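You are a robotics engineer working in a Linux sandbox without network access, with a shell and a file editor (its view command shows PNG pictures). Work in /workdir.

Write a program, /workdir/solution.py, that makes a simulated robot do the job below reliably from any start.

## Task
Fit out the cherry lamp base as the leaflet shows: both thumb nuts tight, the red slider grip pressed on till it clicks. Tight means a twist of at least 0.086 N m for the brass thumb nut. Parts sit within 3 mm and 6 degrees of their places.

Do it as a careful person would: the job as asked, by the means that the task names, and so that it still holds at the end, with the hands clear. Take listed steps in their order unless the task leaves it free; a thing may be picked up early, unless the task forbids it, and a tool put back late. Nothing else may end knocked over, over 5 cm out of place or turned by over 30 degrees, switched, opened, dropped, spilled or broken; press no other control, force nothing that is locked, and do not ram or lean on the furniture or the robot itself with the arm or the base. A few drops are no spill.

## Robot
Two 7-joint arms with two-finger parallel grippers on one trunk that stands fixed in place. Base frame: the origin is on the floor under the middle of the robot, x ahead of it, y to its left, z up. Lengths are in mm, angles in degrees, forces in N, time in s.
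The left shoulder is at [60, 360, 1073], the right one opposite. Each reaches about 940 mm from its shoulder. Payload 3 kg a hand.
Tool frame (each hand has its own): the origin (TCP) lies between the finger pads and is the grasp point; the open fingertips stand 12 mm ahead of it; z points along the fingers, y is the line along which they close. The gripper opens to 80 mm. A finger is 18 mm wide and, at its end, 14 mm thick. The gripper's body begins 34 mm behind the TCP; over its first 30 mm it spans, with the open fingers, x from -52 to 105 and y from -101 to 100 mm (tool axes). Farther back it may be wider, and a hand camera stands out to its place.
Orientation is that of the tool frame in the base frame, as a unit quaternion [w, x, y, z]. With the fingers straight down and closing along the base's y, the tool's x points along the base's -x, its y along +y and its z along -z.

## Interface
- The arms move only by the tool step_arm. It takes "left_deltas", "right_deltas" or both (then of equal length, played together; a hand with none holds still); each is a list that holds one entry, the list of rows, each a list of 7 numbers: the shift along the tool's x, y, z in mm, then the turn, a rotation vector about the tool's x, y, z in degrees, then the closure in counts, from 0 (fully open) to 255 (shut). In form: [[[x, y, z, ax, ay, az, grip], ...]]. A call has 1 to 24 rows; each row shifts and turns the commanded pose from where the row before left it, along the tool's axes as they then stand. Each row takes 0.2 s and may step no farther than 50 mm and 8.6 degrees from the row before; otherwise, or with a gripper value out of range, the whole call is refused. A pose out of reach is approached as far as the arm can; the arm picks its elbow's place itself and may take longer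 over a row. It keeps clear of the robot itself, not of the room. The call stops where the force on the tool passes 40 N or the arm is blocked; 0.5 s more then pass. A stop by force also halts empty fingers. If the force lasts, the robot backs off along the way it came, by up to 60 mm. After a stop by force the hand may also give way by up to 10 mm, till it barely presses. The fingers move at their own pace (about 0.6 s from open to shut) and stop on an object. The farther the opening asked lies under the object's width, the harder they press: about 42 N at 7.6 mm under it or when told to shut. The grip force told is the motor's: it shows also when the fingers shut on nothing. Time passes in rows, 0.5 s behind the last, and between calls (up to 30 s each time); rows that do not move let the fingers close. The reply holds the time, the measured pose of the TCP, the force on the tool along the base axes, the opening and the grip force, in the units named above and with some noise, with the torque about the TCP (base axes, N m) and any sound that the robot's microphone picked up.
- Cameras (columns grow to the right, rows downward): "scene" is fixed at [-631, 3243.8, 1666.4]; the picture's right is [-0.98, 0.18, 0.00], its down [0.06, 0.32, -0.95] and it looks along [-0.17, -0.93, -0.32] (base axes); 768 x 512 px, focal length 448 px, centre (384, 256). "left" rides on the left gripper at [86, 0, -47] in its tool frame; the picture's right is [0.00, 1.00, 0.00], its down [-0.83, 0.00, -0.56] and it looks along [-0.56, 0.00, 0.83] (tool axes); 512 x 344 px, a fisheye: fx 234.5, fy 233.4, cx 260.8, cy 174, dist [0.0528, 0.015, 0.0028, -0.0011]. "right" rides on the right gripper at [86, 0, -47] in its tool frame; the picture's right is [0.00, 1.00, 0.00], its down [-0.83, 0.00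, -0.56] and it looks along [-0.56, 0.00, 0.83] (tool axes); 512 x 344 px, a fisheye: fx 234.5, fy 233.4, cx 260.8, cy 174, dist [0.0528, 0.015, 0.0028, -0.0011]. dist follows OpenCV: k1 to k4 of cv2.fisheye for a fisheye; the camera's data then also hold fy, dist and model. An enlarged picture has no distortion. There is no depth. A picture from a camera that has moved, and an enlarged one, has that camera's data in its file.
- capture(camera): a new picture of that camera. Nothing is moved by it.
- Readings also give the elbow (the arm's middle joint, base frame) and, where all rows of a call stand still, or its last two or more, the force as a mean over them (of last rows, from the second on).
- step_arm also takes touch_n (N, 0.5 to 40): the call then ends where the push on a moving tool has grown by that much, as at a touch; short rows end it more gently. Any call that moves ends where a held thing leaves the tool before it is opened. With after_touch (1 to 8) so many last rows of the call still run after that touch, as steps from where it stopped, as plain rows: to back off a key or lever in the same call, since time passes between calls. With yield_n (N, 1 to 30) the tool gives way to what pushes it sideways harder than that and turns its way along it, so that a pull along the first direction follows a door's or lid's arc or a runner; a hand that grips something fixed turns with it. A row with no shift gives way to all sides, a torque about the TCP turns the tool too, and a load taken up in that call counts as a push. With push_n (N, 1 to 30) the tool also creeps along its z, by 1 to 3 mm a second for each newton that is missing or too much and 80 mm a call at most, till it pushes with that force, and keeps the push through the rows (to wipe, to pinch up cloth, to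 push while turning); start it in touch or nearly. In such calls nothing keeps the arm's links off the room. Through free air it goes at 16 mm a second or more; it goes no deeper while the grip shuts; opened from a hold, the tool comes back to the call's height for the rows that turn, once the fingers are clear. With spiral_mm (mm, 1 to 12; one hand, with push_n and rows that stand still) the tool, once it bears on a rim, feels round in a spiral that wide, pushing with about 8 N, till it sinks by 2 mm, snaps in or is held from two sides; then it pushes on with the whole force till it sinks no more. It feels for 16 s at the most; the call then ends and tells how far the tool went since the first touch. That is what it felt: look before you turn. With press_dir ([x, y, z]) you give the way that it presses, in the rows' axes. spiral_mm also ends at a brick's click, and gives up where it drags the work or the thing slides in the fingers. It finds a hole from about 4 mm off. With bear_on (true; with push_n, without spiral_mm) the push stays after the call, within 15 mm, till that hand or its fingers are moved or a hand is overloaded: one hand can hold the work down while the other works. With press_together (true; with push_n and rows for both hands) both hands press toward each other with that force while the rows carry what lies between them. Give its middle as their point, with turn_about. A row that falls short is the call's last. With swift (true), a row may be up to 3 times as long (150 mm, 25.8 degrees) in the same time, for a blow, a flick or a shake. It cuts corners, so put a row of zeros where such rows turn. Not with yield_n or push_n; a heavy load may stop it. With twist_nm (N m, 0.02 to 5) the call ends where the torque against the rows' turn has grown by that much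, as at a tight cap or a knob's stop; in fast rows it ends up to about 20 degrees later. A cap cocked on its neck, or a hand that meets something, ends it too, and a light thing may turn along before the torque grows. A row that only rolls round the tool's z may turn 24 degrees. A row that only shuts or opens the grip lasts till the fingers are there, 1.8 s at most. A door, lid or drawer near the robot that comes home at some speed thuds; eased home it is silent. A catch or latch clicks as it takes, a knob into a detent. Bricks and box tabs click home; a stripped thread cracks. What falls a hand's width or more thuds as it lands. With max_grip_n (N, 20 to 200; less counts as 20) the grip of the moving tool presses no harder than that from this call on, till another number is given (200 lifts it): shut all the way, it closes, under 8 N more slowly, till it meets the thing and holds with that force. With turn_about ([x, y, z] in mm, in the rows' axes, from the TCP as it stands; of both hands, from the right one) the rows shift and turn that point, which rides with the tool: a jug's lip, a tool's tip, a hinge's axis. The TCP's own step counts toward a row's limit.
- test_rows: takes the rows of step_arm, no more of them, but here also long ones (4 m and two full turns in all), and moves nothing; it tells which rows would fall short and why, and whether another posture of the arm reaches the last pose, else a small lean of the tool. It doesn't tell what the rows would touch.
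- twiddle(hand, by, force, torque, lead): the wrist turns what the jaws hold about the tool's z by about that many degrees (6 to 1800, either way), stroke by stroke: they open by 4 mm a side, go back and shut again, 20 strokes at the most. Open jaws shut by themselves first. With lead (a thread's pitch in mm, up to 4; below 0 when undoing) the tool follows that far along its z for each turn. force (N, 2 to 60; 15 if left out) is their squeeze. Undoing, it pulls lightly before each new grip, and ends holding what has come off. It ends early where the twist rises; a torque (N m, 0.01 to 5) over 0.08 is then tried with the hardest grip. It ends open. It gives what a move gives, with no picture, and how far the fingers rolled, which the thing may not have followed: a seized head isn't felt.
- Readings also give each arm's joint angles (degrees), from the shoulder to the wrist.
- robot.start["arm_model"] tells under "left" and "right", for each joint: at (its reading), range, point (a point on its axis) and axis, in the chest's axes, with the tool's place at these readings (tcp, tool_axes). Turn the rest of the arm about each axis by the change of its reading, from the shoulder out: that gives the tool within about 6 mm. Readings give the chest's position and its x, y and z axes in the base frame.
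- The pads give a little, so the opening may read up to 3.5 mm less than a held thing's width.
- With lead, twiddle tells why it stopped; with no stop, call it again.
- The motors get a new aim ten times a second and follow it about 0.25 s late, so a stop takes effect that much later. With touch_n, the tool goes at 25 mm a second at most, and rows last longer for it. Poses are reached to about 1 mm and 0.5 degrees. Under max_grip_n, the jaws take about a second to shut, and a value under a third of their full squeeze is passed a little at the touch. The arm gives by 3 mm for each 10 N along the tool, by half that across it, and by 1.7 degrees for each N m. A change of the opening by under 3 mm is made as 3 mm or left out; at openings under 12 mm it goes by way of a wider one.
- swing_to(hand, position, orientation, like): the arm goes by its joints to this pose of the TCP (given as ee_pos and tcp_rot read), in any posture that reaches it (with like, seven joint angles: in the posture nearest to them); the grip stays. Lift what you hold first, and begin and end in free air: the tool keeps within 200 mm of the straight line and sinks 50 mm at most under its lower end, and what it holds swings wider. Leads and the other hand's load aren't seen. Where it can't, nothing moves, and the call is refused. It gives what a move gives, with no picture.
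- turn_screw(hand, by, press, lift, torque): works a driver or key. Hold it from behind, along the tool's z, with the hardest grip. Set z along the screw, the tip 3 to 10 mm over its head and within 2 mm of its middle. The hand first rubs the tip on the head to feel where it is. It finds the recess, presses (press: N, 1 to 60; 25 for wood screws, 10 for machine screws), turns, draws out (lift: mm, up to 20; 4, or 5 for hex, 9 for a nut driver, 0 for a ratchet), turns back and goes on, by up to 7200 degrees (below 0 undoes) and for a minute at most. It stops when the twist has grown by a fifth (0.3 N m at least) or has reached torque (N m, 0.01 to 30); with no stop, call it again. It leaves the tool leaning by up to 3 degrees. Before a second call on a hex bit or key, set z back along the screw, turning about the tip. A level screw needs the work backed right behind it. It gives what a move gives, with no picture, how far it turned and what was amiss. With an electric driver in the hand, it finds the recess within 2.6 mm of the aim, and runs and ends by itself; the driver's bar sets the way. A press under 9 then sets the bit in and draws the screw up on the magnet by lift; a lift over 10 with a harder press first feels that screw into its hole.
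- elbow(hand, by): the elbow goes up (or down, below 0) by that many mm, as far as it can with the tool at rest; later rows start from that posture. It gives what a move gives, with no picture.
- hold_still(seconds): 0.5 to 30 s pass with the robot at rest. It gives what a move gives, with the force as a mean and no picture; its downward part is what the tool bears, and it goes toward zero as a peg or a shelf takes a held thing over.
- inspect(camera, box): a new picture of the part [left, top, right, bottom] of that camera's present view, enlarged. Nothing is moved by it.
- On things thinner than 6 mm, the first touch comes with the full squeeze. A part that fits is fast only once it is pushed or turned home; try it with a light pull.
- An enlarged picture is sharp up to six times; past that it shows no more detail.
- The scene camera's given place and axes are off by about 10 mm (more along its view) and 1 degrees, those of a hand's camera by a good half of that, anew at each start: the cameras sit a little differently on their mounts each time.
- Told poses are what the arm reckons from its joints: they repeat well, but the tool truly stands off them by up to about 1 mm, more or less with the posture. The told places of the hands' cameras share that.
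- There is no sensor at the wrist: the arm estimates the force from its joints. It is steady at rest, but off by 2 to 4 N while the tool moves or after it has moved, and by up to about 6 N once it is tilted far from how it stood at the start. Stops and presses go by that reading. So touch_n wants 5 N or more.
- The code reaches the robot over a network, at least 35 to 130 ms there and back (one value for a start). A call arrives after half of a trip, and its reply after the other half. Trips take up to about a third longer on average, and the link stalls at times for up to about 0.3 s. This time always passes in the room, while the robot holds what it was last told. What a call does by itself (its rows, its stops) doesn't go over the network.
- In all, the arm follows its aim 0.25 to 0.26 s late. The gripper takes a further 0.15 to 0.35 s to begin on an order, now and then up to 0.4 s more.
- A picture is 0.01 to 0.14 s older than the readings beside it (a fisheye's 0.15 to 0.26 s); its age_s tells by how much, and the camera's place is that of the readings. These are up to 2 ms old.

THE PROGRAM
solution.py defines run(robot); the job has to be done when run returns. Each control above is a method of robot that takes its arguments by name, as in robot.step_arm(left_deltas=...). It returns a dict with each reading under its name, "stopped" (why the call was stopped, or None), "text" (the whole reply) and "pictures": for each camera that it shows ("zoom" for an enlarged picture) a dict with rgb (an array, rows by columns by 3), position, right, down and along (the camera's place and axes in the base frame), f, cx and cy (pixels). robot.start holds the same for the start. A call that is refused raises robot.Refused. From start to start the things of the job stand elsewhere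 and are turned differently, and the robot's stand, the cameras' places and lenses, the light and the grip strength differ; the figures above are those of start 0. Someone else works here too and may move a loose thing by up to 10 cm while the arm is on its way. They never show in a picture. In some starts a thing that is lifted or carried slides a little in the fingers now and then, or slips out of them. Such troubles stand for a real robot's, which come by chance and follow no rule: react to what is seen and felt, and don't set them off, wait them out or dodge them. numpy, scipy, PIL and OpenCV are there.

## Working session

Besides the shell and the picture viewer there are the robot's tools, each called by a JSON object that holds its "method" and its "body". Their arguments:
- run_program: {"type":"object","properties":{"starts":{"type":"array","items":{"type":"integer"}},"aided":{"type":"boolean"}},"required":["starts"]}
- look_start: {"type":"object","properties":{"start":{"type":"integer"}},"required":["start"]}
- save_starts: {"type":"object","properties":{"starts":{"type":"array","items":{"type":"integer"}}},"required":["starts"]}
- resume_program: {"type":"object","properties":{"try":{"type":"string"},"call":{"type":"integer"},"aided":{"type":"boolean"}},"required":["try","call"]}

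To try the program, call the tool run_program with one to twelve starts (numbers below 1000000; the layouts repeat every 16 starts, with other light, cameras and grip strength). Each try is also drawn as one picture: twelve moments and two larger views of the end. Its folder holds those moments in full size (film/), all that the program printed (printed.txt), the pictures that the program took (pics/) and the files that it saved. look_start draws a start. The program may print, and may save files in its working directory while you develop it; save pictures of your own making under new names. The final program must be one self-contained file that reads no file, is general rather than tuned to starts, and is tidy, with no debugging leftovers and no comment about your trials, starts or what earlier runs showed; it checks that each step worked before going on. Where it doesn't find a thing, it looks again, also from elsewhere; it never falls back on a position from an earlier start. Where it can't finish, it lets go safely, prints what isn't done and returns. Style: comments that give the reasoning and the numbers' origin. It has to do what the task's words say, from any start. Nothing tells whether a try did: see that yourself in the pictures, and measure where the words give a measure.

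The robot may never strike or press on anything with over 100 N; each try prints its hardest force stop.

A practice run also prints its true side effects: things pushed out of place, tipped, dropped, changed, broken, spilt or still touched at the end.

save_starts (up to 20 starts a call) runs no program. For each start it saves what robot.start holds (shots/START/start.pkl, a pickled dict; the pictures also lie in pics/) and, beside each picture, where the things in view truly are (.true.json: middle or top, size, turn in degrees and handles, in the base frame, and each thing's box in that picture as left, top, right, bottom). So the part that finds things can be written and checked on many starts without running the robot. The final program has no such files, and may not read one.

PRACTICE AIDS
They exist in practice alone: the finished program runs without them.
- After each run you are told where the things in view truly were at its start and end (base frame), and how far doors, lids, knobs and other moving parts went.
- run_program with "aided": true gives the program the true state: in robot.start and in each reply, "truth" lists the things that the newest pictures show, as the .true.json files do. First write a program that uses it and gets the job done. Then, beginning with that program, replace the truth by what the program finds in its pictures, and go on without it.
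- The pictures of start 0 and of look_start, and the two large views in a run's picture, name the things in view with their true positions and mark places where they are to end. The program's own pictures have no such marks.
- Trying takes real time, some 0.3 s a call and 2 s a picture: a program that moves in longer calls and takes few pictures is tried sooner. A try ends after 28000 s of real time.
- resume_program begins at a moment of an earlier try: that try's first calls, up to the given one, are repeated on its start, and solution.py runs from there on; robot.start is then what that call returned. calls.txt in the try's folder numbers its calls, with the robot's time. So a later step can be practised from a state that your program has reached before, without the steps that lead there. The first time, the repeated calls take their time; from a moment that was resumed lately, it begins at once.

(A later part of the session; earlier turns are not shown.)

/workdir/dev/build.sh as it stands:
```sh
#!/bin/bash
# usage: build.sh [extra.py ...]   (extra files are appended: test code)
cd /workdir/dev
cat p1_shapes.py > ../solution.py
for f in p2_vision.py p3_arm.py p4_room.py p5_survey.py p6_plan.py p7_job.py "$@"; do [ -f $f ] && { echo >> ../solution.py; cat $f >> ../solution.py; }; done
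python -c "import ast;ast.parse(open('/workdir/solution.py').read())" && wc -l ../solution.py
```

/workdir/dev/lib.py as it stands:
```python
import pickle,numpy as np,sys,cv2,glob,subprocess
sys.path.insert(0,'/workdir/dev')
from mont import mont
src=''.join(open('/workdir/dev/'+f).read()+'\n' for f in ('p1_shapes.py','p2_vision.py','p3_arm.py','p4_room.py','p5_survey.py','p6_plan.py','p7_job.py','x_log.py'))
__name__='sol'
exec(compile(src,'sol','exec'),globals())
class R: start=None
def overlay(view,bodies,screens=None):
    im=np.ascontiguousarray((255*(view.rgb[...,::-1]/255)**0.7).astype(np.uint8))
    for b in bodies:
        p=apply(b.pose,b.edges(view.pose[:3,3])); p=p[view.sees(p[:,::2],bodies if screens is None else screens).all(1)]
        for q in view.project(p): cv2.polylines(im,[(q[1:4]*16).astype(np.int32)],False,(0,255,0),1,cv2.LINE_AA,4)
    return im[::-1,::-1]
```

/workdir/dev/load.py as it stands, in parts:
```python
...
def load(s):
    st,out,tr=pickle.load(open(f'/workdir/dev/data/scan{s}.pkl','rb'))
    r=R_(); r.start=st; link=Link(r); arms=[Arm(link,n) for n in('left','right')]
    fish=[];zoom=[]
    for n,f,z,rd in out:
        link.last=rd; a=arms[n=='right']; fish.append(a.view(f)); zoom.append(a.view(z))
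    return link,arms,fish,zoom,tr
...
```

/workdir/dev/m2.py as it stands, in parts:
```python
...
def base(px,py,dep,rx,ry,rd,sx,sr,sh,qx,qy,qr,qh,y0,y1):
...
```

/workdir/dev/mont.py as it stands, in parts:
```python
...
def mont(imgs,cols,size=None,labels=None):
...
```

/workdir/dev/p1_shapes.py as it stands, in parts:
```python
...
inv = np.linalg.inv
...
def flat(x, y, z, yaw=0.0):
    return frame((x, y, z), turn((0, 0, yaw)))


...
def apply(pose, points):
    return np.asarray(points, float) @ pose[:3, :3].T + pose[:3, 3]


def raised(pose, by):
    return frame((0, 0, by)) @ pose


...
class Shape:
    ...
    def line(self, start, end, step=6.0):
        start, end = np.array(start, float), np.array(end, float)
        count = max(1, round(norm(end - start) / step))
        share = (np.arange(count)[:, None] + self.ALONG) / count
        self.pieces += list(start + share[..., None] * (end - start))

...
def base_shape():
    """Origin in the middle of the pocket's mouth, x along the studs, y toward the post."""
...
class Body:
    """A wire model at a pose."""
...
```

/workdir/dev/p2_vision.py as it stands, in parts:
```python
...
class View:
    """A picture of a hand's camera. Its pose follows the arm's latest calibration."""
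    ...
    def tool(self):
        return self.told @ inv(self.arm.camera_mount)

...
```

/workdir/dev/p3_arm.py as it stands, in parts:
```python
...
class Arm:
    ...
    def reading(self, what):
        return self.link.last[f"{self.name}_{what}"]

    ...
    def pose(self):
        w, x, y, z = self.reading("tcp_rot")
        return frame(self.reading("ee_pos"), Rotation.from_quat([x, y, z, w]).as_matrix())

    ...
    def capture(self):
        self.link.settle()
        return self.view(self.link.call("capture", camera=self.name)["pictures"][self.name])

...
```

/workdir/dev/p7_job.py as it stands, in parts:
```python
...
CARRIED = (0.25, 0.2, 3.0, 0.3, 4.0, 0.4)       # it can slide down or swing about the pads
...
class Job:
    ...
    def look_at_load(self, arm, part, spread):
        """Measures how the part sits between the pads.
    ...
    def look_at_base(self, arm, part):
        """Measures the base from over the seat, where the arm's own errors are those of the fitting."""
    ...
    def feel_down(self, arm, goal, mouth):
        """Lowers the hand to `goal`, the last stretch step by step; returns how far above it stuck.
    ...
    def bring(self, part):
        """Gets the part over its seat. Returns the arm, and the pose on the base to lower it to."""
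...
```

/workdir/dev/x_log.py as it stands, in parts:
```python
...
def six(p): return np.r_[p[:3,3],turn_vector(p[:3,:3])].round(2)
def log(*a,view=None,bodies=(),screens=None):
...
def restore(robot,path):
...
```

View /workdir/runs/028_start17/film.png

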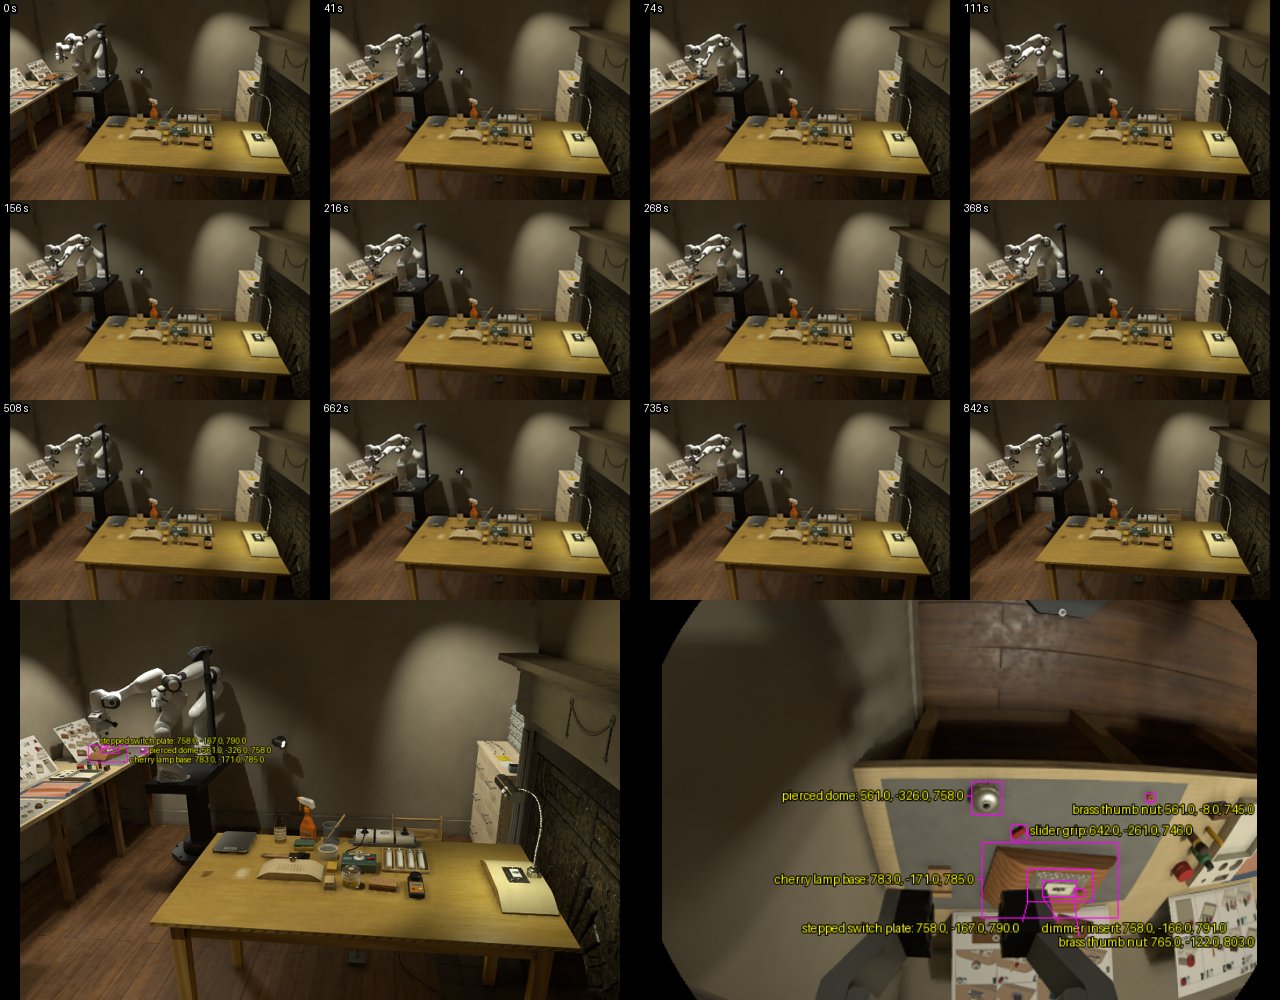

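```bash
cd /workdir/dev && cat mont.py; cat > mo.py <<'E'
import sys,glob,cv2
from mont import mont
d=glob.glob(f'/workdir/runs/{int(sys.argv[1]):03d}_*')[0]
fs=[glob.glob(f'{d}/o{int(n):03d}_*.jpg')[0] for n in sys.argv[2:]]
cols=4 if len(fs)>6 else 3
cv2.imwrite('/workdir/dev/v.png',mont([cv2.imread(f) for f in fs],cols,(380,380) if cols==4 else (480,480),[f.split('/')[-1][:-4] for f in fs]))
E
python mo.py 28 20 22 23 24 25 26 32 50 52 53 54 55; sed -n 150,175p ../runs/028_start17/printed.txt | cut -c1-150
```

```text
import cv2,numpy as np
def mont(imgs,cols,size=None,labels=None):
    out=[]
    for i,im in enumerate(imgs):
        im=np.ascontiguousarray(im)
        if im.ndim==2: im=cv2.cvtColor(im,cv2.COLOR_GRAY2BGR)
        if size: im=cv2.resize(im,size,interpolation=cv2.INTER_AREA if im.shape[1]>size[0] else cv2.INTER_CUBIC)
        if labels: cv2.putText(im,str(labels[i]),(4,14),0,0.45,(0,255,255),1)
        out.append(im)
    while len(out)%cols: out.append(np.zeros_like(out[0]))
    return np.vstack([np.hstack(out[i:i+cols]) for i in range(0,len(out),cols)])
[603 c566] load thumb nut 0.8 [-0.01 -0.    0.   -0.01  0.03 -0.  ] 15.0 #55
[608 c572] down [0.  0.2 0.4] [1.2, -1.5, 2.0]
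[609 c573] pull 3.5 [1.9, -0.8, 0.9]
[611 c576] load thumb nut 0.81 [-0.01 -0.01  0.   -0.01  0.02 -0.  ] 15.0 #56
[616 c582] down [ 0.3 -0.2  0.8] [0.0, 1.4, 2.5]
[618 c583] pull 3.6 [0.8, 2.0, 0.6]
[620 c586] load thumb nut 0.83 [-0.02  0.    0.01  0.01 -0.    0.  ] 15.0 #57
[625 c592] down [0.2 0.1 0.4] [0.4, -1.3, 0.4]
[626 c593] pull 3.5 [0.6, -0.7, -0.6]
[629 c596] load thumb nut 0.81 [-0.02  0.03  0.02 -0.    0.02  0.  ] 15.0 #58
[634 c602] down [ 0.1  0.1 -0. ] [0.0, -0.7, 2.3]
[635 c603] pull 3.6 [0.6, 0.1, -0.5]
[638 c606] load thumb nut 0.82 [ 0.01  0.01 -0.    0.01 -0.03  0.  ] 15.0 #59
[643 c612] down [-0.   0.3  0.8] [0.5, 0.3, 2.6]
[644 c613] pull 3.7 [-0.6, -0.1, -1.0]
[646 c616] load thumb nut 0.8 [-0.    0.   -0.    0.01  0.02  0.  ] 15.0 #60
[652 c622] down [0.2 0.4 0.4] [-0.1, 0.1, 1.6]
[653 c623] pull 3.7 [0.0, -0.6, -0.4]
[655 c626] load thumb nut 0.82 [ 0.02  0.   -0.    0.01 -0.03 -0.  ] 15.0 #61
[661 c632] down [ 0.6 -0.1  0.4] [-1.1, -0.1, 2.6]
[662 c633] pull 3.5 [-1.1, 1.3, 0.5]
[664 c636] load thumb nut 0.82 [ 0.01 -0.   -0.01  0.   -0.   -0.  ] 15.0 #62
[669 c642] down [0.1 0.5 0.2] [-0.8, 0.2, 0.8]
[670 c643] pull 3.7 [-0.2, -0.1, -1.4]
[673 c646] load thumb nut 0.83 [ 0.    0.   -0.   -0.   -0.03  0.  ] 15.0 #63
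[678 c652] down [0.3 0.5 0.7] [0.6, 0.7, 1.4]
```

View /workdir/dev/v.png

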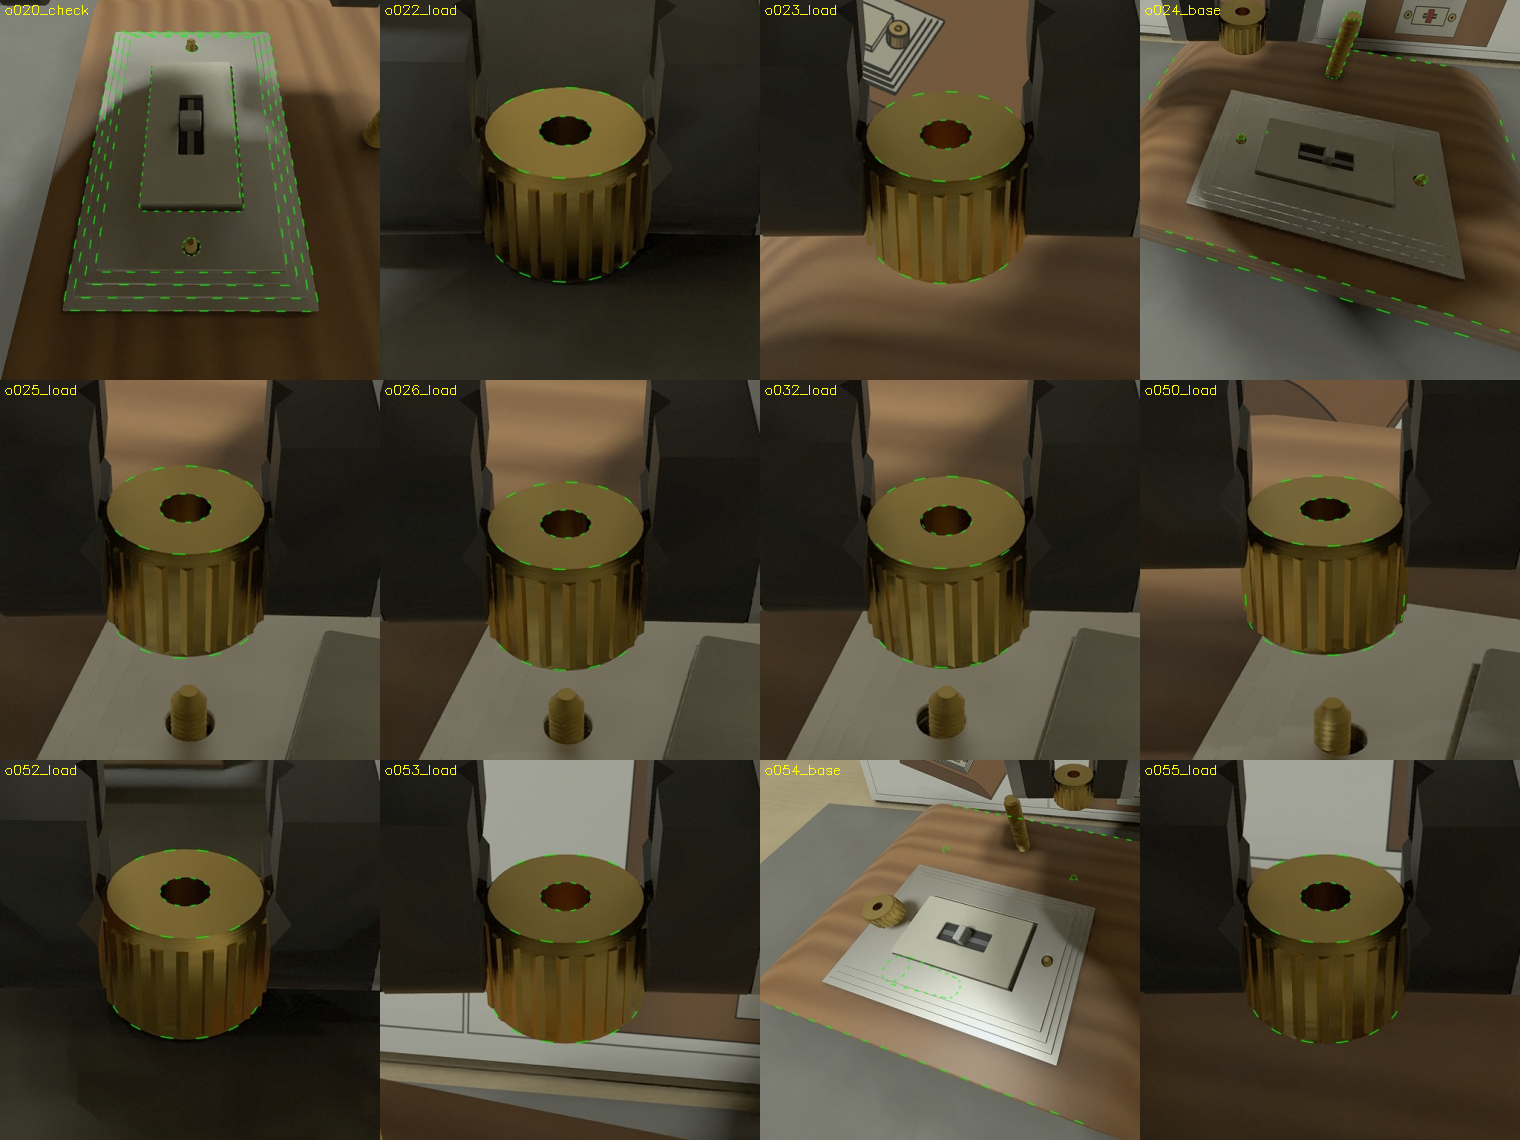

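```bash
cd /workdir && for n in 018 022 023 026 027; do echo == $n; ls runs/${n}_*/ | head -20 | tr '\n' ' '; echo; grep -v "^\[.*found" runs/${n}_*/printed.txt | tail -32 | cut -c1-210; done; cat dev/x_t2.py dev/x_t3.py
```

```text
== 018
calls.txt film film.png o001_sight.jpg o001_sight.pkl o002_load.jpg o002_load.pkl o003_base.jpg o003_base.pkl o004_check.jpg o004_check.pkl o005_sight.jpg o005_sight.pkl o006_load.jpg o006_load.pkl o007_base.jpg o007_base.pkl o008_check.jpg o008_check.pkl pics 
right_elbow: [350.9, -268.2, 1189.9]
chest position: [0.2, -0.2, 1073.0]
chest axes: [[1.0, 0.0, 0.0], [0.0, 1.0, 0.0], [0.0, 0.0, 1.0]]
fingers rolled: 720.0
strokes: 6
[313 c158] tw [-0.71 -0.18 -2.01 -0.16  0.57  1.29]
clock: 373.5
left_ee_pos: [390.2, 509.7, 1079.8]
left_tcp_rot: [-0.001, 0.001, 1.0, -0.001]
left_force: [1.2, -1.4, -1.4]
left_mean force: [1.27, -1.43, -1.38]
left_ft_torque: [0.28, 0.1, -0.03]
left_grip_width: 80.1
left_grasp_force: 0.0
left_joint angles: [-24.0, -33.6, -0.4, 149.7, -0.1, 64.1, -24.4]
left_elbow: [-37.0, 317.2, 1381.8]
right_ee_pos: [765.8, -122.6, 810.9]
right_tcp_rot: [-0.007, -0.351, 0.936, 0.003]
right_force: [1.9, -0.3, -0.5]
right_mean force: [1.85, -0.39, -0.58]
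right_ft_torque: [-0.02, 0.38, 0.13]
right_grip_width: 24.6
right_grasp_force: 0.1
right_joint angles: [12.5, 55.0, 8.6, 73.0, -8.4, 53.4, -18.6]
right_elbow: [355.9, -282.1, 1187.1]
chest position: [0.2, -0.2, 1073.0]
chest axes: [[1.0, 0.0, 0.0], [0.0, 1.0, 0.0], [0.0, 0.0, 1.0]]
fingers rolled: 702.0
strokes: 7
stopped: the twist at the wrist rose to the torque asked for
[374 c159] tw [ -1.15   0.07  -0.61  -0.17   0.51 -34.89]
[375 c161] check thumb nut 0.72 [-0.11 -0.15  0.47  0.   -0.43 -0.  ] #8
== 022
calls.txt film film.png pics printed.txt solution.py 
[202 c148] (np.float64(0.56), array([-1.34, -0.24, 16.39]))
[206 c152] probe 0 0 [-0.23  0.39 -9.21] [-0.39 -0.24 -5.11] [0.2, -0.8, 2.6] [ 1.15 -0.47 -6.1 ] [1.3, -1.3, -12.8] (np.float64(0.51), array([-1.6 , -0.23, 16.85]))
[210 c156] probe 1 0 [ 0.79  0.09 -5.7 ] [ 0.79  0.09 -5.7 ] [-2.2, -0.6, -0.6] [ 1.16 -0.47 -7.2 ] [1.6, 0.5, -12.9] (np.float64(0.57), array([-1.31, -0.27, 17.15]))
[214 c160] probe -1 0 [-1.08  0.69 -6.21] [-1.08  0.69 -6.21] [-3.0, -1.0, 0.7] [-0.7   0.03 -7.71] [1.8, -0.3, -11.5] (np.float64(0.51), array([-0.98, -0.25, 17.16]))
[218 c164] probe 0 1 [-0.46  0.46 -6.31] [-0.36  0.47 -6.31] [3.8, -1.3, 2.7] [ 1.32  0.75 -6.6 ] [3.2, -1.5, -11.1] (np.float64(0.57), array([-0.51, -0.29, 16.9 ]))
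[222 c168] probe 0 -1 [ 0.03  1.52 -6.5 ] [-0.07  1.51 -6.5 ] [-4.0, 1.5, 0.4] [-0.17  0.79 -8.91] [1.2, 2.8, -11.1] (np.float64(0.53), array([-0.73, -0.13, 17.4 ]))
[227 c172] probe 2 0 [ 1.37  1.26 -6.8 ] [ 1.37  1.26 -6.8 ] [-2.2, 0.9, 0.5] [ 2.    0.22 -8.4 ] [2.1, 2.6, -10.6] (np.float64(0.61), array([-0.61, -0.09, 17.46]))
[231 c176] probe -2 0 [-1.57  1.44 -6.81] [-1.76  1.42 -6.81] [-6.3, 0.9, 2.4] [-1.56  0.54 -8.22] [0.6, 2.7, -10.1] (np.float64(0.58), array([-0.73, -0.09, 17.76]))
[235 c180] probe 0 2 [-0.61  0.94 -6.91] [-0.61  0.94 -6.91] [-1.7, -3.8, 2.3] [ 0.33  1.65 -7.5 ] [1.9, -1.7, -10.9] (np.float64(0.61), array([-0.63, -0.21, 17.76]))
[239 c184] probe 0 -2 [-0.28  0.78 -7.31] [-0.28  0.78 -7.31] [-2.8, 2.7, 1.0] [-0.06 -0.3  -8.91] [0.0, 3.2, -10.1] (np.float64(0.64), array([-0.46, -0.15, 17.88]))
[243 c188] probe 3 0 [ 1.44 -0.24 -7.3 ] [ 1.44 -0.24 -7.3 ] [1.6, -1.8, 6.7] [ 3.06 -0.36 -7.59] [4.5, -0.2, -5.5] (np.float64(0.39), array([-0.47, -0.74, 17.41]))
[248 c192] probe -3 0 [-0.2   0.99 -7.51] [-1.3   0.87 -6.61] [-10.4, -3.5, 7.7] [-2.02  0.99 -6.92] [-2.6, 0.2, -9.9] (np.float64(0.66), array([-0.18, -0.24, 18.17]))
[252 c196] probe 0 0 [-0.44  0.36 -6.81] [-0.44  0.36 -6.81] [-7.1, -1.6, 1.8] [-0.17 -0.21 -8.31] [-0.6, -0.7, -11.2] (np.float64(0.63), array([-0.18, -0.15, 18.36]))
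== 023
calls.txt film film.png pics printed.txt solution.py 
[206 c150] probe (1, 0) 3 [ 2.86  0.62 -9.09] [ 2.77  0.3  -5.29] [-0.2, -0.6, 3.9] [ 2.89  0.32 -8.29] [0.7, 0.3, -1.1]
[211 c154] probe (1, 0) 2.5 [ 2.77  0.51 -8.79] [ 2.34  0.56 -5.29] [-1.9, 0.4, 6.8] [ 2.57  0.49 -7.49] [0.6, 0.4, -0.6]
[216 c158] probe (1, 0) 2 [ 1.4   0.16 -8.7 ] [ 1.35  0.45 -5.4 ] [0.7, 0.0, 4.9] [ 2.13  0.74 -7.19] [0.4, 0.0, -0.4]
[218 c159] undone [  1.24  -1.17  -8.1   -0.07  -0.26 -59.86] [1.5, -0.2, 0.3]
[222 c162] (0.44, array([-1.47, -0.26, 16.54]))
[226 c165] probe (0, 1) 3 [ 0.03  3.53 -8.5 ] [-0.28  3.39 -5.6 ] [-1.6, -1.3, 7.7] [-0.16  3.31 -7.5 ] [0.9, -0.1, 1.2]
[231 c169] probe (0, 1) 2.5 [ 0.15  2.34 -7.9 ] [-0.2  2.7 -5.4] [-0.6, -0.2, 8.1] [-0.16  2.4  -7.4 ] [1.5, 0.5, 1.7]
[236 c173] probe (0, 1) 2 [-0.09  2.71 -7.8 ] [-0.37  2.38 -5.3 ] [-0.3, 0.8, 6.9] [-0.26  2.39 -7.5 ] [1.9, -0.1, -0.3]
[240 c177] probe (0, 1) 1.5 [-0.04  1.41 -8.3 ] [-0.19  1.69 -5.41] [-1.8, -0.9, 6.6] [-0.16  1.5  -7.61] [0.8, -0.5, -0.6]
[245 c181] probe (0, 1) 1 [-0.06  1.51 -7.9 ] [-0.38  1.57 -5.31] [-1.5, 0.4, 5.5] [ 0.05  1.31 -5.  ] [1.6, 0.4, -3.8]
[248 c182] undone [ -0.29  -0.03  -7.51   0.15  -0.01 -59.54] [-0.9, -1.7, -1.3]
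== 026
calls.txt film film.png pics printed.txt solution.py 
[{'name': 'brass thumb nut', 'centre': [766.0, -122.0, 799.0], 'size': [16.0, 15.0, 11.0], 'yaw': -136.0, 'tilt': 0, 'foot_top_z': [794.0, 805.0]}]
0.12 clock: 389.5 | right_ft_torque: [-0.08, 0.1, 0.01] | fingers rolled: 64.0 | strokes: 3 | stopped: the twist at the wrist rose to the torque asked for [('centre', [766.0, -122.0, 799.0]), ('yaw', -137.0), (
0.12 clock: 415.4 | right_ft_torque: [0.1, 0.11, -0.01] | fingers rolled: 120.0 | strokes: 3 [('centre', [766.0, -122.0, 799.0]), ('yaw', -139.0), ('tilt', 0), ('foot_top_z', [794.0, 805.0])]
0.15 clock: 439.4 | right_ft_torque: [-0.03, 0.12, -0.05] | fingers rolled: 61.0 | strokes: 3 | stopped: the twist at the wrist rose to the torque asked for [('centre', [766.0, -122.0, 799.0]), ('yaw', -141.0),
0.2 clock: 457.9 | right_ft_torque: [0.14, 0.19, -0.21] | fingers rolled: 120.0 | strokes: 3 [('centre', [766.0, -123.0, 799.0]), ('yaw', -141.0), ('tilt', 0), ('foot_top_z', [794.0, 805.0])]
0.25 clock: 492.4 | right_ft_torque: [0.23, 0.39, -0.27] | fingers rolled: 90.0 | strokes: 5 | stopped: the twist at the wrist rose to the torque asked for [('centre', [766.0, -123.0, 799.0]), ('yaw', -143.0), 
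0.3 clock: 509.2 | right_ft_torque: [0.21, 0.35, -0.02] | fingers rolled: 120.0 | strokes: 3 [('centre', [766.0, -123.0, 799.0]), ('yaw', -143.0), ('tilt', 0), ('foot_top_z', [794.0, 805.0])]
0.4 clock: 525.7 | right_ft_torque: [0.07, 0.16, -0.34] | fingers rolled: 120.0 | strokes: 3 [('centre', [766.0, -123.0, 799.0]), ('yaw', -143.0), ('tilt', 0), ('foot_top_z', [794.0, 805.0])]
0.5 clock: 542.2 | right_ft_torque: [0.11, 0.46, -0.11] | fingers rolled: 120.0 | strokes: 3 [('centre', [766.0, -123.0, 799.0]), ('yaw', -144.0), ('tilt', 0), ('foot_top_z', [794.0, 805.0])]
0.7 clock: 558.2 | right_ft_torque: [0.06, 0.06, -0.09] | fingers rolled: 120.0 | strokes: 3 [('centre', [766.0, -123.0, 799.0]), ('yaw', -144.0), ('tilt', 0), ('foot_top_z', [794.0, 805.0])]
== 027
calls.txt film film.png pics printed.txt solution.py 
open 0.0 [-0.23, -0.08, -0.1, -0.14, -0.11, -0.16, -0.08] [-136.0]
20N 19.0 [-0.05, -0.09, -0.12, -0.14, -0.1, 0.04, 0.0] [-136.0]
open 0.1 [-0.18, -0.06, 0.16, 0.1, -0.07, -0.09, -0.09] [-136.0]
30N 23.3 [-0.04, -0.06, -0.02, -0.05, -0.08, 0.03, 0.06] [-136.0]
open 0.1 [-0.12, -0.05, -0.12, -0.03, -0.17, -0.13, -0.16] [-136.0]
full 43.4 [-0.08, -0.07, -0.11, -0.27, -0.21, -0.11, -0.07] [-142.0]
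open 0.1 [-0.17, -0.23, -0.2, -0.28, -0.31, -0.26, -0.33] [-142.0]
def run(robot):
    def nut(r): return [t['yaw'] for t in r.get('truth',[]) if 'nut' in t['name'] and t['centre'][2]>780]
    def step(a,g,n=1,**k):
        r=robot.step_arm(right_deltas=[[[0,0,0,0,0,a/n,g]]*n+[[0,0,0,0,0,0,g]]*3],**k); return r
    for label,g,k in (('open',176,{}),('20N',255,dict(max_grip_n=20)),('open',176,{}),('30N',255,dict(max_grip_n=30)),('open',176,{}),('full',255,dict(max_grip_n=200)),('open',176,{})):
        step(0,176); step(-30,176,4); step(6,176); r=robot.step_arm(right_deltas=[[[0,0,0,0,0,0,g]]],**k); r=step(0,g)
        t=[r['right_ft_torque'][2]]
        for i in range(6):
            r=step(4,g,2); t.append(r['right_ft_torque'][2])
        print(label,r['right_grasp_force'],t,nut(robot.capture(camera='right')))
def run(robot):
    job=Job(robot); job.survey.sweep(); checkpoint(job,'surveyed')
    base=job.base; out=[]
    arm=min(job.arms,key=lambda a:norm(a.chain.shoulder-base.pose[:3,3]))
    job.room.park(job.room.other(arm)); arm.open_to(80)
    for h in (75,140):
        for yaw in ((-135,-90,0,90,135) if h==75 else (135,90,0,-90,-135)):
            pose=hand_down(base.pose[:3,3]+(0,0,h),yaw_of(job.room.bench.pose)+yaw)
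            try: job.room.travel(arm,pose)
            except Trouble as t: log(t); continue
            p=arm.pose; job.link.settle(); log('settle',six(inv(p)@arm.pose),six(inv(pose)@arm.pose))
            v=arm.zoom_on(apply(base.pose, [(x, y, 0) for x in (-70, 70) for y in (-55, 85)]), most=300)
            out.append((h,yaw,v.data,v.opening,arm.pose))
    for w in (80,60,40,20):
        arm.open_to(w); arm.rest(2); v=arm.zoom((110,120,410,344) if w>50 else (180,140,340,300)); out.append(('f',w,v.data,v.opening,arm.pose))
    pickle.dump((arm.name,out,arm.camera_mount),open('cal.pkl','wb'))
```

```bash
cd /workdir && sed -n '/^def run/,$p' runs/022_*/solution.py | tail -42 | cut -c1-220; echo ======; cat runs/022_*/printed.txt | head -8| cut -c1-200; echo =====; sed -n '/^def run/,$p' runs/023_*/solution.py | tail -24 | cut -c1-220; cat runs/023_*/printed.txt | head -12 | cut -c1-200; grep -n "def lower" -A16 runs/023_*/solution.py
```

```text
def run(robot):
    job=restore(robot,'/workdir/runs/018_start1/state_c146.pkl')
    arm=job.arms[1]; part=job.parts[4]
    hand=raised(arm.aim,-(HOVER-15))
    arm.line(raised(hand,12),10)
    held=arm.held.copy()
    def nut():
        v=arm.zoom((215,150,305,240)); b=Body(part.shape,arm.pose@held)
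        s=Fit([v],[(b,(3,3,3,4,4,1e-3))]).search()
        return round(s,2),(inv(v.tool)@b.pose)[:3,3].round(2)
    log(nut())
    for dx,dy in [(0,0),(1,0),(-1,0),(0,1),(0,-1),(2,0),(-2,0),(0,2),(0,-2),(3,0),(-3,0),(0,0)]:
        h=hand@frame((dx,dy,0))
        arm.line(raised(h,9),3); a=six(inv(hand)@arm.pose)[:3]
        arm.line(raised(h,3.5),1.0); b=six(inv(hand)@arm.pose)[:3]; f=arm.reading('force')
        arm.line(raised(h,12),3); c=six(inv(hand)@arm.pose)[:3]
        log('probe',dx,dy,a,b,f,c,arm.reading('force'),nut())
======
[202 c148] (np.float64(0.56), array([-1.34, -0.24, 16.39]))
[206 c152] probe 0 0 [-0.23  0.39 -9.21] [-0.39 -0.24 -5.11] [0.2, -0.8, 2.6] [ 1.15 -0.47 -6.1 ] [1.3, -1.3, -12.8] (np.float64(0.51), array([-1.6 , -0.23, 16.85]))
[210 c156] probe 1 0 [ 0.79  0.09 -5.7 ] [ 0.79  0.09 -5.7 ] [-2.2, -0.6, -0.6] [ 1.16 -0.47 -7.2 ] [1.6, 0.5, -12.9] (np.float64(0.57), array([-1.31, -0.27, 17.15]))
[214 c160] probe -1 0 [-1.08  0.69 -6.21] [-1.08  0.69 -6.21] [-3.0, -1.0, 0.7] [-0.7   0.03 -7.71] [1.8, -0.3, -11.5] (np.float64(0.51), array([-0.98, -0.25, 17.16]))
[218 c164] probe 0 1 [-0.46  0.46 -6.31] [-0.36  0.47 -6.31] [3.8, -1.3, 2.7] [ 1.32  0.75 -6.6 ] [3.2, -1.5, -11.1] (np.float64(0.57), array([-0.51, -0.29, 16.9 ]))
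[222 c168] probe 0 -1 [ 0.03  1.52 -6.5 ] [-0.07  1.51 -6.5 ] [-4.0, 1.5, 0.4] [-0.17  0.79 -8.91] [1.2, 2.8, -11.1] (np.float64(0.53), array([-0.73, -0.13, 17.4 ]))
[227 c172] probe 2 0 [ 1.37  1.26 -6.8 ] [ 1.37  1.26 -6.8 ] [-2.2, 0.9, 0.5] [ 2.    0.22 -8.4 ] [2.1, 2.6, -10.6] (np.float64(0.61), array([-0.61, -0.09, 17.46]))
[231 c176] probe -2 0 [-1.57  1.44 -6.81] [-1.76  1.42 -6.81] [-6.3, 0.9, 2.4] [-1.56  0.54 -8.22] [0.6, 2.7, -10.1] (np.float64(0.58), array([-0.73, -0.09, 17.76]))
=====
    arm=job.arms[1]; part=job.parts[4]
    hand=raised(arm.aim,-(HOVER-15))
    arm.line(raised(hand,12),10)
    held=arm.held.copy()
    def nut():
        v=arm.zoom((215,150,305,240)); b=Body(part.shape,arm.pose@held)
        s=Fit([v],[(b,(3,3,3,4,4,1e-3))]).search()
        return round(float(s),2),(inv(v.tool)@b.pose)[:3,3].round(2)
    for d in ((1,0),(0,1),(-1,0),(0,-1)):
      for r in (3,2.5,2,1.5,1,0.5,0):
        h=hand@frame((r*d[0],r*d[1],0))
        arm.line(raised(h,9),3); a=six(inv(hand)@arm.pose)[:3]
        arm.line(raised(h,3),1.0); b=six(inv(hand)@arm.pose)[:3]; f=arm.reading('force')
        arm.line(raised(h,8.5),2); c=six(inv(hand)@arm.pose)[:3]
        log('probe',d,r,a,b,f,c,arm.reading('force'))
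        if c[2]>-7.3:
            about=held[:3,3]*(1,1,0)
            goal=arm.aim@frame(about)@flat(0,0,0,-60)@frame(-about)
            back=arm.aim
            arm.line(goal); log('undone',six(inv(hand)@arm.pose),arm.reading('force'))
            if (inv(hand)@arm.pose)[2,3]>-7.6: return
            arm.line(raised(goal,4)); arm.line(raised(back,4)); log(nut())
            break
        arm.line(raised(h,11),3)
[206 c150] probe (1, 0) 3 [ 2.86  0.62 -9.09] [ 2.77  0.3  -5.29] [-0.2, -0.6, 3.9] [ 2.89  0.32 -8.29] [0.7, 0.3, -1.1]
[211 c154] probe (1, 0) 2.5 [ 2.77  0.51 -8.79] [ 2.34  0.56 -5.29] [-1.9, 0.4, 6.8] [ 2.57  0.49 -7.49] [0.6, 0.4, -0.6]
[216 c158] probe (1, 0) 2 [ 1.4   0.16 -8.7 ] [ 1.35  0.45 -5.4 ] [0.7, 0.0, 4.9] [ 2.13  0.74 -7.19] [0.4, 0.0, -0.4]
[218 c159] undone [  1.24  -1.17  -8.1   -0.07  -0.26 -59.86] [1.5, -0.2, 0.3]
[222 c162] (0.44, array([-1.47, -0.26, 16.54]))
[226 c165] probe (0, 1) 3 [ 0.03  3.53 -8.5 ] [-0.28  3.39 -5.6 ] [-1.6, -1.3, 7.7] [-0.16  3.31 -7.5 ] [0.9, -0.1, 1.2]
[231 c169] probe (0, 1) 2.5 [ 0.15  2.34 -7.9 ] [-0.2  2.7 -5.4] [-0.6, -0.2, 8.1] [-0.16  2.4  -7.4 ] [1.5, 0.5, 1.7]
[236 c173] probe (0, 1) 2 [-0.09  2.71 -7.8 ] [-0.37  2.38 -5.3 ] [-0.3, 0.8, 6.9] [-0.26  2.39 -7.5 ] [1.9, -0.1, -0.3]
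[240 c177] probe (0, 1) 1.5 [-0.04  1.41 -8.3 ] [-0.19  1.69 -5.41] [-1.8, -0.9, 6.6] [-0.16  1.5  -7.61] [0.8, -0.5, -0.6]
[245 c181] probe (0, 1) 1 [-0.06  1.51 -7.9 ] [-0.38  1.57 -5.31] [-1.5, 0.4, 5.5] [ 0.05  1.31 -5.  ] [1.6, 0.4, -3.8]
[248 c182] undone [ -0.29  -0.03  -7.51   0.15  -0.01 -59.54] [-0.9, -1.7, -1.3]
1339:    def lower(self, arm, goal, slow=6.0):
1340-        """Down to a pose, feeling for a touch; returns by how much it stayed above."""
1341-        stopped = None
1342-        if arm.aim[2, 3] - goal[2, 3] > slow + 1:
1343-            stopped = arm.line(raised(goal, slow), 5, touch_n=TOUCH)
1344-        if not stopped:
1345-            stopped = arm.line(goal, 1.3, touch_n=TOUCH)
1346-        log('lower', six(inv(goal) @ arm.pose), arm.reading('force'), stopped)
1347-        return arm.pose[2, 3] - goal[2, 3]
1348-
1349-    def rise(self, arm, by=HOVER):
1350-        stopped = arm.line(raised(arm.aim, by), 15)
1351-        if stopped:
1352-            raise Trouble(f"the {arm.name} hand is caught: {stopped}")
1353-
1354-    def pick(self, part, seat):
1355-        """Takes a part up. Returns the arm, where the part is to go, and whether that is its seat."""
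```

```bash
cd /workdir/dev && cat > t1.py <<'E'
exec(open('lib.py').read())
class A: pass
def lv(run,n):
    f=glob.glob(f'/workdir/runs/{run:03d}_*/o{n:03d}_*.pkl')[0]; d=pickle.load(open(f,'rb'))
    a=A(); a.camera_error=d['error']; a.camera_mount=d['mount']
    return View(d['data'],a,d['opening']),d
E
cat >> lib.py <<'E'
class A: pass
def lv(run,n):
    f=glob.glob(f'/workdir/runs/{run:03d}_*/o{n:03d}_*.pkl')[0]; d=pickle.load(open(f,'rb'))
    a=A(); a.camera_error=d['error']; a.camera_mount=d['mount']
    return View(d['data'],a,d['opening']),d
E
cat > t1.py <<'E'
exec(open('lib.py').read())
v,d=lv(28,24); base=Body(base_shape(),d['poses'][0]); print(six(base.pose), six(d['error']))
ims=[]
for n in (25,26,27,28,29,30,31,32):
    v,d=lv(28,n); print(n,apply(inv(base.pose),v.tool[:3,3]).round(2),apply(inv(base.pose),(d['poses'][0])[:3,3]).round(2))
    ims.append(overlay(v,[base]))
cv2.imwrite('v.png',mont(ims,4,(380,380)))
E
python t1.py; sed -n 205,232p ../runs/028_start17/calls.txt | cut -c1-200
```

```text
[ 758.75 -168.53  786.43   -0.03    0.03  -98.8 ] [ 0.39  2.33  8.15 -0.68 -0.19 -0.27]
25 [-46.47   0.14  37.95] [-46.49   0.18  30.53]
26 [-46.02   0.44  37.61] [-46.08   0.49  28.82]
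27 [-46.1   -0.69  38.58] [-46.17  -0.67  31.15]
28 [-47.19  -0.36  38.97] [-47.25  -0.32  30.48]
29 [-45.1    1.48  39.06] [-45.14   1.45  31.05]
30 [-47.31   2.04  39.74] [-47.3    1.84  31.14]
31 [-48.11  -2.13  40.06] [-48.08  -2.4   32.13]
32 [-47.08   1.32  38.77] [-47.09   1.09  30.44]
205 243.3 s step_arm
206 244.5 s step_arm
207 245.7 s hold_still
208 245.8 s inspect
209 247.8 s step_arm
210 250.8 s swing_to
211 252.0 s hold_still
212 252.1 s inspect
213 252.3 s inspect
214 254.4 s step_arm
215 255.8 s step_arm
216 256.6 s step_arm
217 257.4 s step_arm
218 258.2 s step_arm
219 259.1 s step_arm
220 259.9 s step_arm
221 261.9 s step_arm
222 263.1 s step_arm
223 264.4 s hold_still
224 264.5 s inspect
225 265.3 s step_arm
226 266.2 s step_arm
227 267.0 s step_arm
228 267.8 s step_arm
229 268.6 s step_arm
230 269.5 s step_arm
231 270.9 s step_arm
232 272.1 s step_arm
```

View /workdir/dev/v.png

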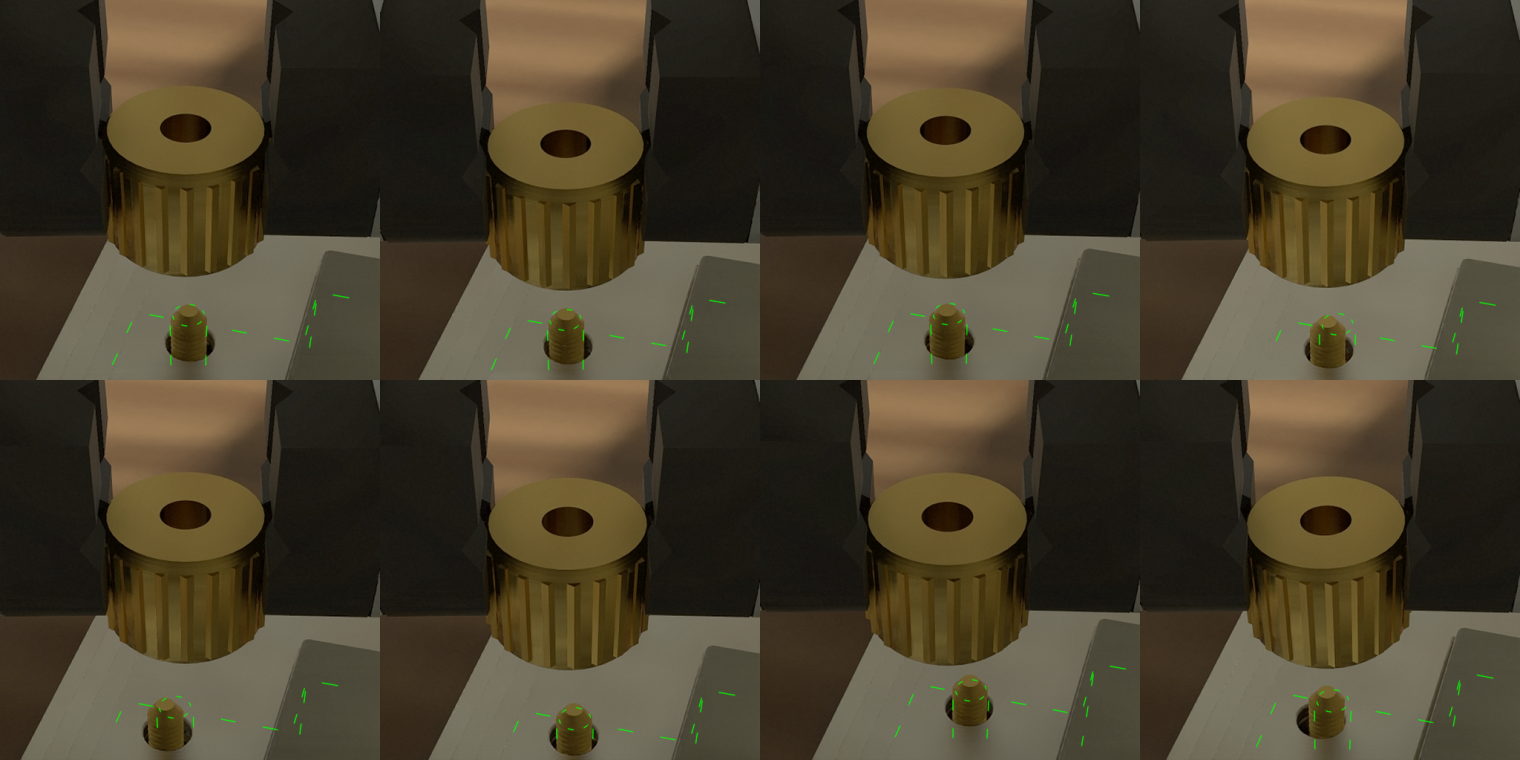

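```bash
cd /workdir/dev && cat > x_t4.py <<'E'
def run(robot):
    job=restore(robot,'/workdir/runs/028_start17/state_c196.pkl')
    part=job.parts[4]
    arm,on_base=job.bring(part)
    def nut():
        r=robot.capture(camera='right')
        return [(t['centre'],t['yaw'],t['tilt']) for t in r.get('truth',[]) if 'nut' in t['name'] and t['centre'][2]>780]
    def hand(yaw): return job.base.pose@on_base@flat(0,0,0,yaw)@inv(arm.held)
    def pull():
        touch=arm.pose; arm.line(raised(touch,3.5),2); l=(arm.pose-touch)[2,3]; log('pull',round(l,1),arm.reading('force')); return l<1.8
    for yaw in range(120,-121,-30):
        h=hand(yaw); arm.line(raised(h,11),10)
        job.feel_down(arm,raised(h,2.5),2.0)
        log(yaw,nut())
        if pull():
            arm.line(raised(h,4.2)); arm.line(raised(hand(yaw+60),4.4)); log('undone',nut())
            if pull(): return
        arm.line(raised(arm.pose,5))
    h=hand(0); arm.line(raised(h,11),10)
    for yaw in range(0,-121,-20):
        job.feel_down(arm,raised(hand(yaw),2.5),2.0)
        arm.line(raised(hand(yaw-20),2.5)); log('turned',yaw,nut())
        if pull(): return
E
./build.sh x_log.py x_t4.py
```

```text
1783 ../solution.py
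```

{"method": "resume_program", "body": {"try": "runs/028_start17", "call": 196, "aided": true}}

```text
start 17: the program ran to its end; ended at 274 s after 38 calls; force stops 0; side effects: dm nut0 is still touched; picture: runs/029_start17/film.png
truly, at the start (base frame, mm): cherry lamp base middle [785.0, -172.0, 785.0], turned -99.0 degrees; pocket liner middle [630.0, -115.0, 753.0], turned -169.0 degrees; dimmer module middle [790.0, 17.0, 760.0], turned -2.0 degrees; dimmer insert middle [632.0, 71.0, 745.0], turned -55.0 degrees; stepped switch plate middle [792.0, -412.0, 756.0], turned 0.0 degrees; pierced dome middle [561.0, -326.0, 758.0], turned -21.0 degrees; brass thumb nut middle [622.0, -442.0, 745.0], turned 168.0 degrees; brass thumb nut middle [696.0, -431.0, 745.0], turned 127.0 degrees; slider grip middle [642.0, -261.0, 746.0], turned 43.0 degrees; small buffing block middle [587.0, 200.0, 758.0], turned -84.0 degrees; dusting brush middle [662.0, 160.0, 775.0], turned -90.0 degrees; filler wax stick middle [652.0, 220.0, 771.0], turned -90.0 degrees; sealed polish flask middle [712.0, 215.0, 776.0], turned -90.0 degrees; sealed wax pot middle [787.0, 210.0, 757.0], turned -90.0 degrees
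truly, at the end (base frame, mm): cherry lamp base middle [783.0, -173.0, 785.0], turned -98.0 degrees; pocket liner middle [757.0, -170.0, 769.0], turned -98.0 degrees; dimmer module middle [757.0, -169.0, 783.0], turned 82.0 degrees; dimmer insert middle [757.0, -169.0, 791.0], turned 82.0 degrees; stepped switch plate middle [757.0, -169.0, 790.0], turned 82.0 degrees; pierced dome middle [561.0, -326.0, 758.0], turned -21.0 degrees; brass thumb nut middle [764.0, -124.0, 804.0], turned -36.0 degrees; brass thumb nut middle [696.0, -431.0, 745.0], turned 127.0 degrees; slider grip middle [642.0, -261.0, 746.0], turned 43.0 degrees; leaflet middle [1014.0, -179.0, 873.0], turned -90.0 degrees; dusting brush middle [662.0, 160.0, 775.0], turned -90.0 degrees; sealed wax pot middle [787.0, 210.0, 757.0], turned -90.0 degrees; sealed polish flask middle [712.0, 215.0, 776.0], turned -90.0 degrees; filler wax stick middle [652.0, 220.0, 771.0], turned -90.0 degrees; small buffing block middle [587.0, 200.0, 758.0], turned -84.0 degrees
[230 c196] plan thumb nut right merit 14.1 grasp [ 0.  0. 16.] lean 0 yaw -60 clear [12.  8.] to seat 6
[237 c200] sight thumb nut 0.7 [ 0.45 -0.36  0.02 -0.   -0.   -0.  ] #1
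[243 c205] down [0.4 0.3 0.4] [1.6, -0.1, 1.2]
[244 c206] closed 15.0 15.8 29.8
[246 c208] load thumb nut 0.88 [ 0.25  0.11  0.38  0.   -0.15  0.  ] 15.0 #2
[251 c212] load thumb nut 0.8 [ 0.03 -0.02 -0.05  0.   -0.04 -0.  ] 15.0 #3
[251 c213] base 0.6 [-0.16  0.04  0.    0.    0.   -0.18] #4
[260 c219] down [-0.7  0.4  2. ] [-5.6, -2.0, 5.7]
[260 c219] 120 [([766.0, -123.0, 803.0], -7.0, 0)]
[262 c220] pull 3.8 [0.0, 0.5, 0.8]
[268 c227] down [-0.7 -0.2  1.8] [-1.2, -0.6, 5.7]
[268 c227] 90 [([765.0, -123.0, 803.0], -42.0, 0)]
[270 c228] pull 0.2 [4.4, 1.7, -2.6]
[273 c230] undone [([765.0, -123.0, 803.0], -36.0, 0)]
[274 c231] pull 0.2 [2.4, 1.2, -5.4]
```

```bash
cd /workdir/dev && cat > x_t4.py <<'E'
def run(robot):
    job=restore(robot,'/workdir/runs/028_start17/state_c196.pkl')
    part=job.parts[4]
    arm,on_base=job.bring(part)
    def nut():
        r=robot.capture(camera='right')
        return [(t['centre'],t['yaw'],t['tilt']) for t in r.get('truth',[]) if 'nut' in t['name'] and t['centre'][2]>780]
    def hand(yaw): return job.base.pose@on_base@flat(0,0,0,yaw)@inv(arm.held)
    def pull():
        touch=arm.pose; arm.line(raised(touch,3.0),2); l=(arm.pose-touch)[2,3]; return l<1.6,round(l,1)
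    for y0 in (0,50,-50,110,20):
        arm.line(raised(hand(y0),22),10); job.look_at_load(arm,part,CARRIED); job.look_at_base(arm,part)
        job.feel_down(arm,raised(hand(y0),2.5),2.0)
        yaw=y0
        for step in (0,0,3,5,10,15,30,30,30,30):
            arm.line(raised(hand(yaw),2.7),1.5)
            yaw-=step
            if step: arm.line(raised(hand(yaw),2.7))
            f=arm.reading('force'); off=(arm.pose-hand(yaw))[:3,3].round(1); n=nut(); p=pull()
            log(y0,yaw,off,f,n,p)
            if p[0]: break
        else: continue
        arm.line(raised(hand(yaw),7))
        for k in range(1,7):
            arm.line(raised(hand(yaw+15*k),7)); z=(arm.pose-hand(yaw))[2,3]
            if z>6: break
        log('undone',k,round(z,1),nut())
        if z<6: return
E
./build.sh x_log.py x_t4.py
```

```text
1788 ../solution.py
```

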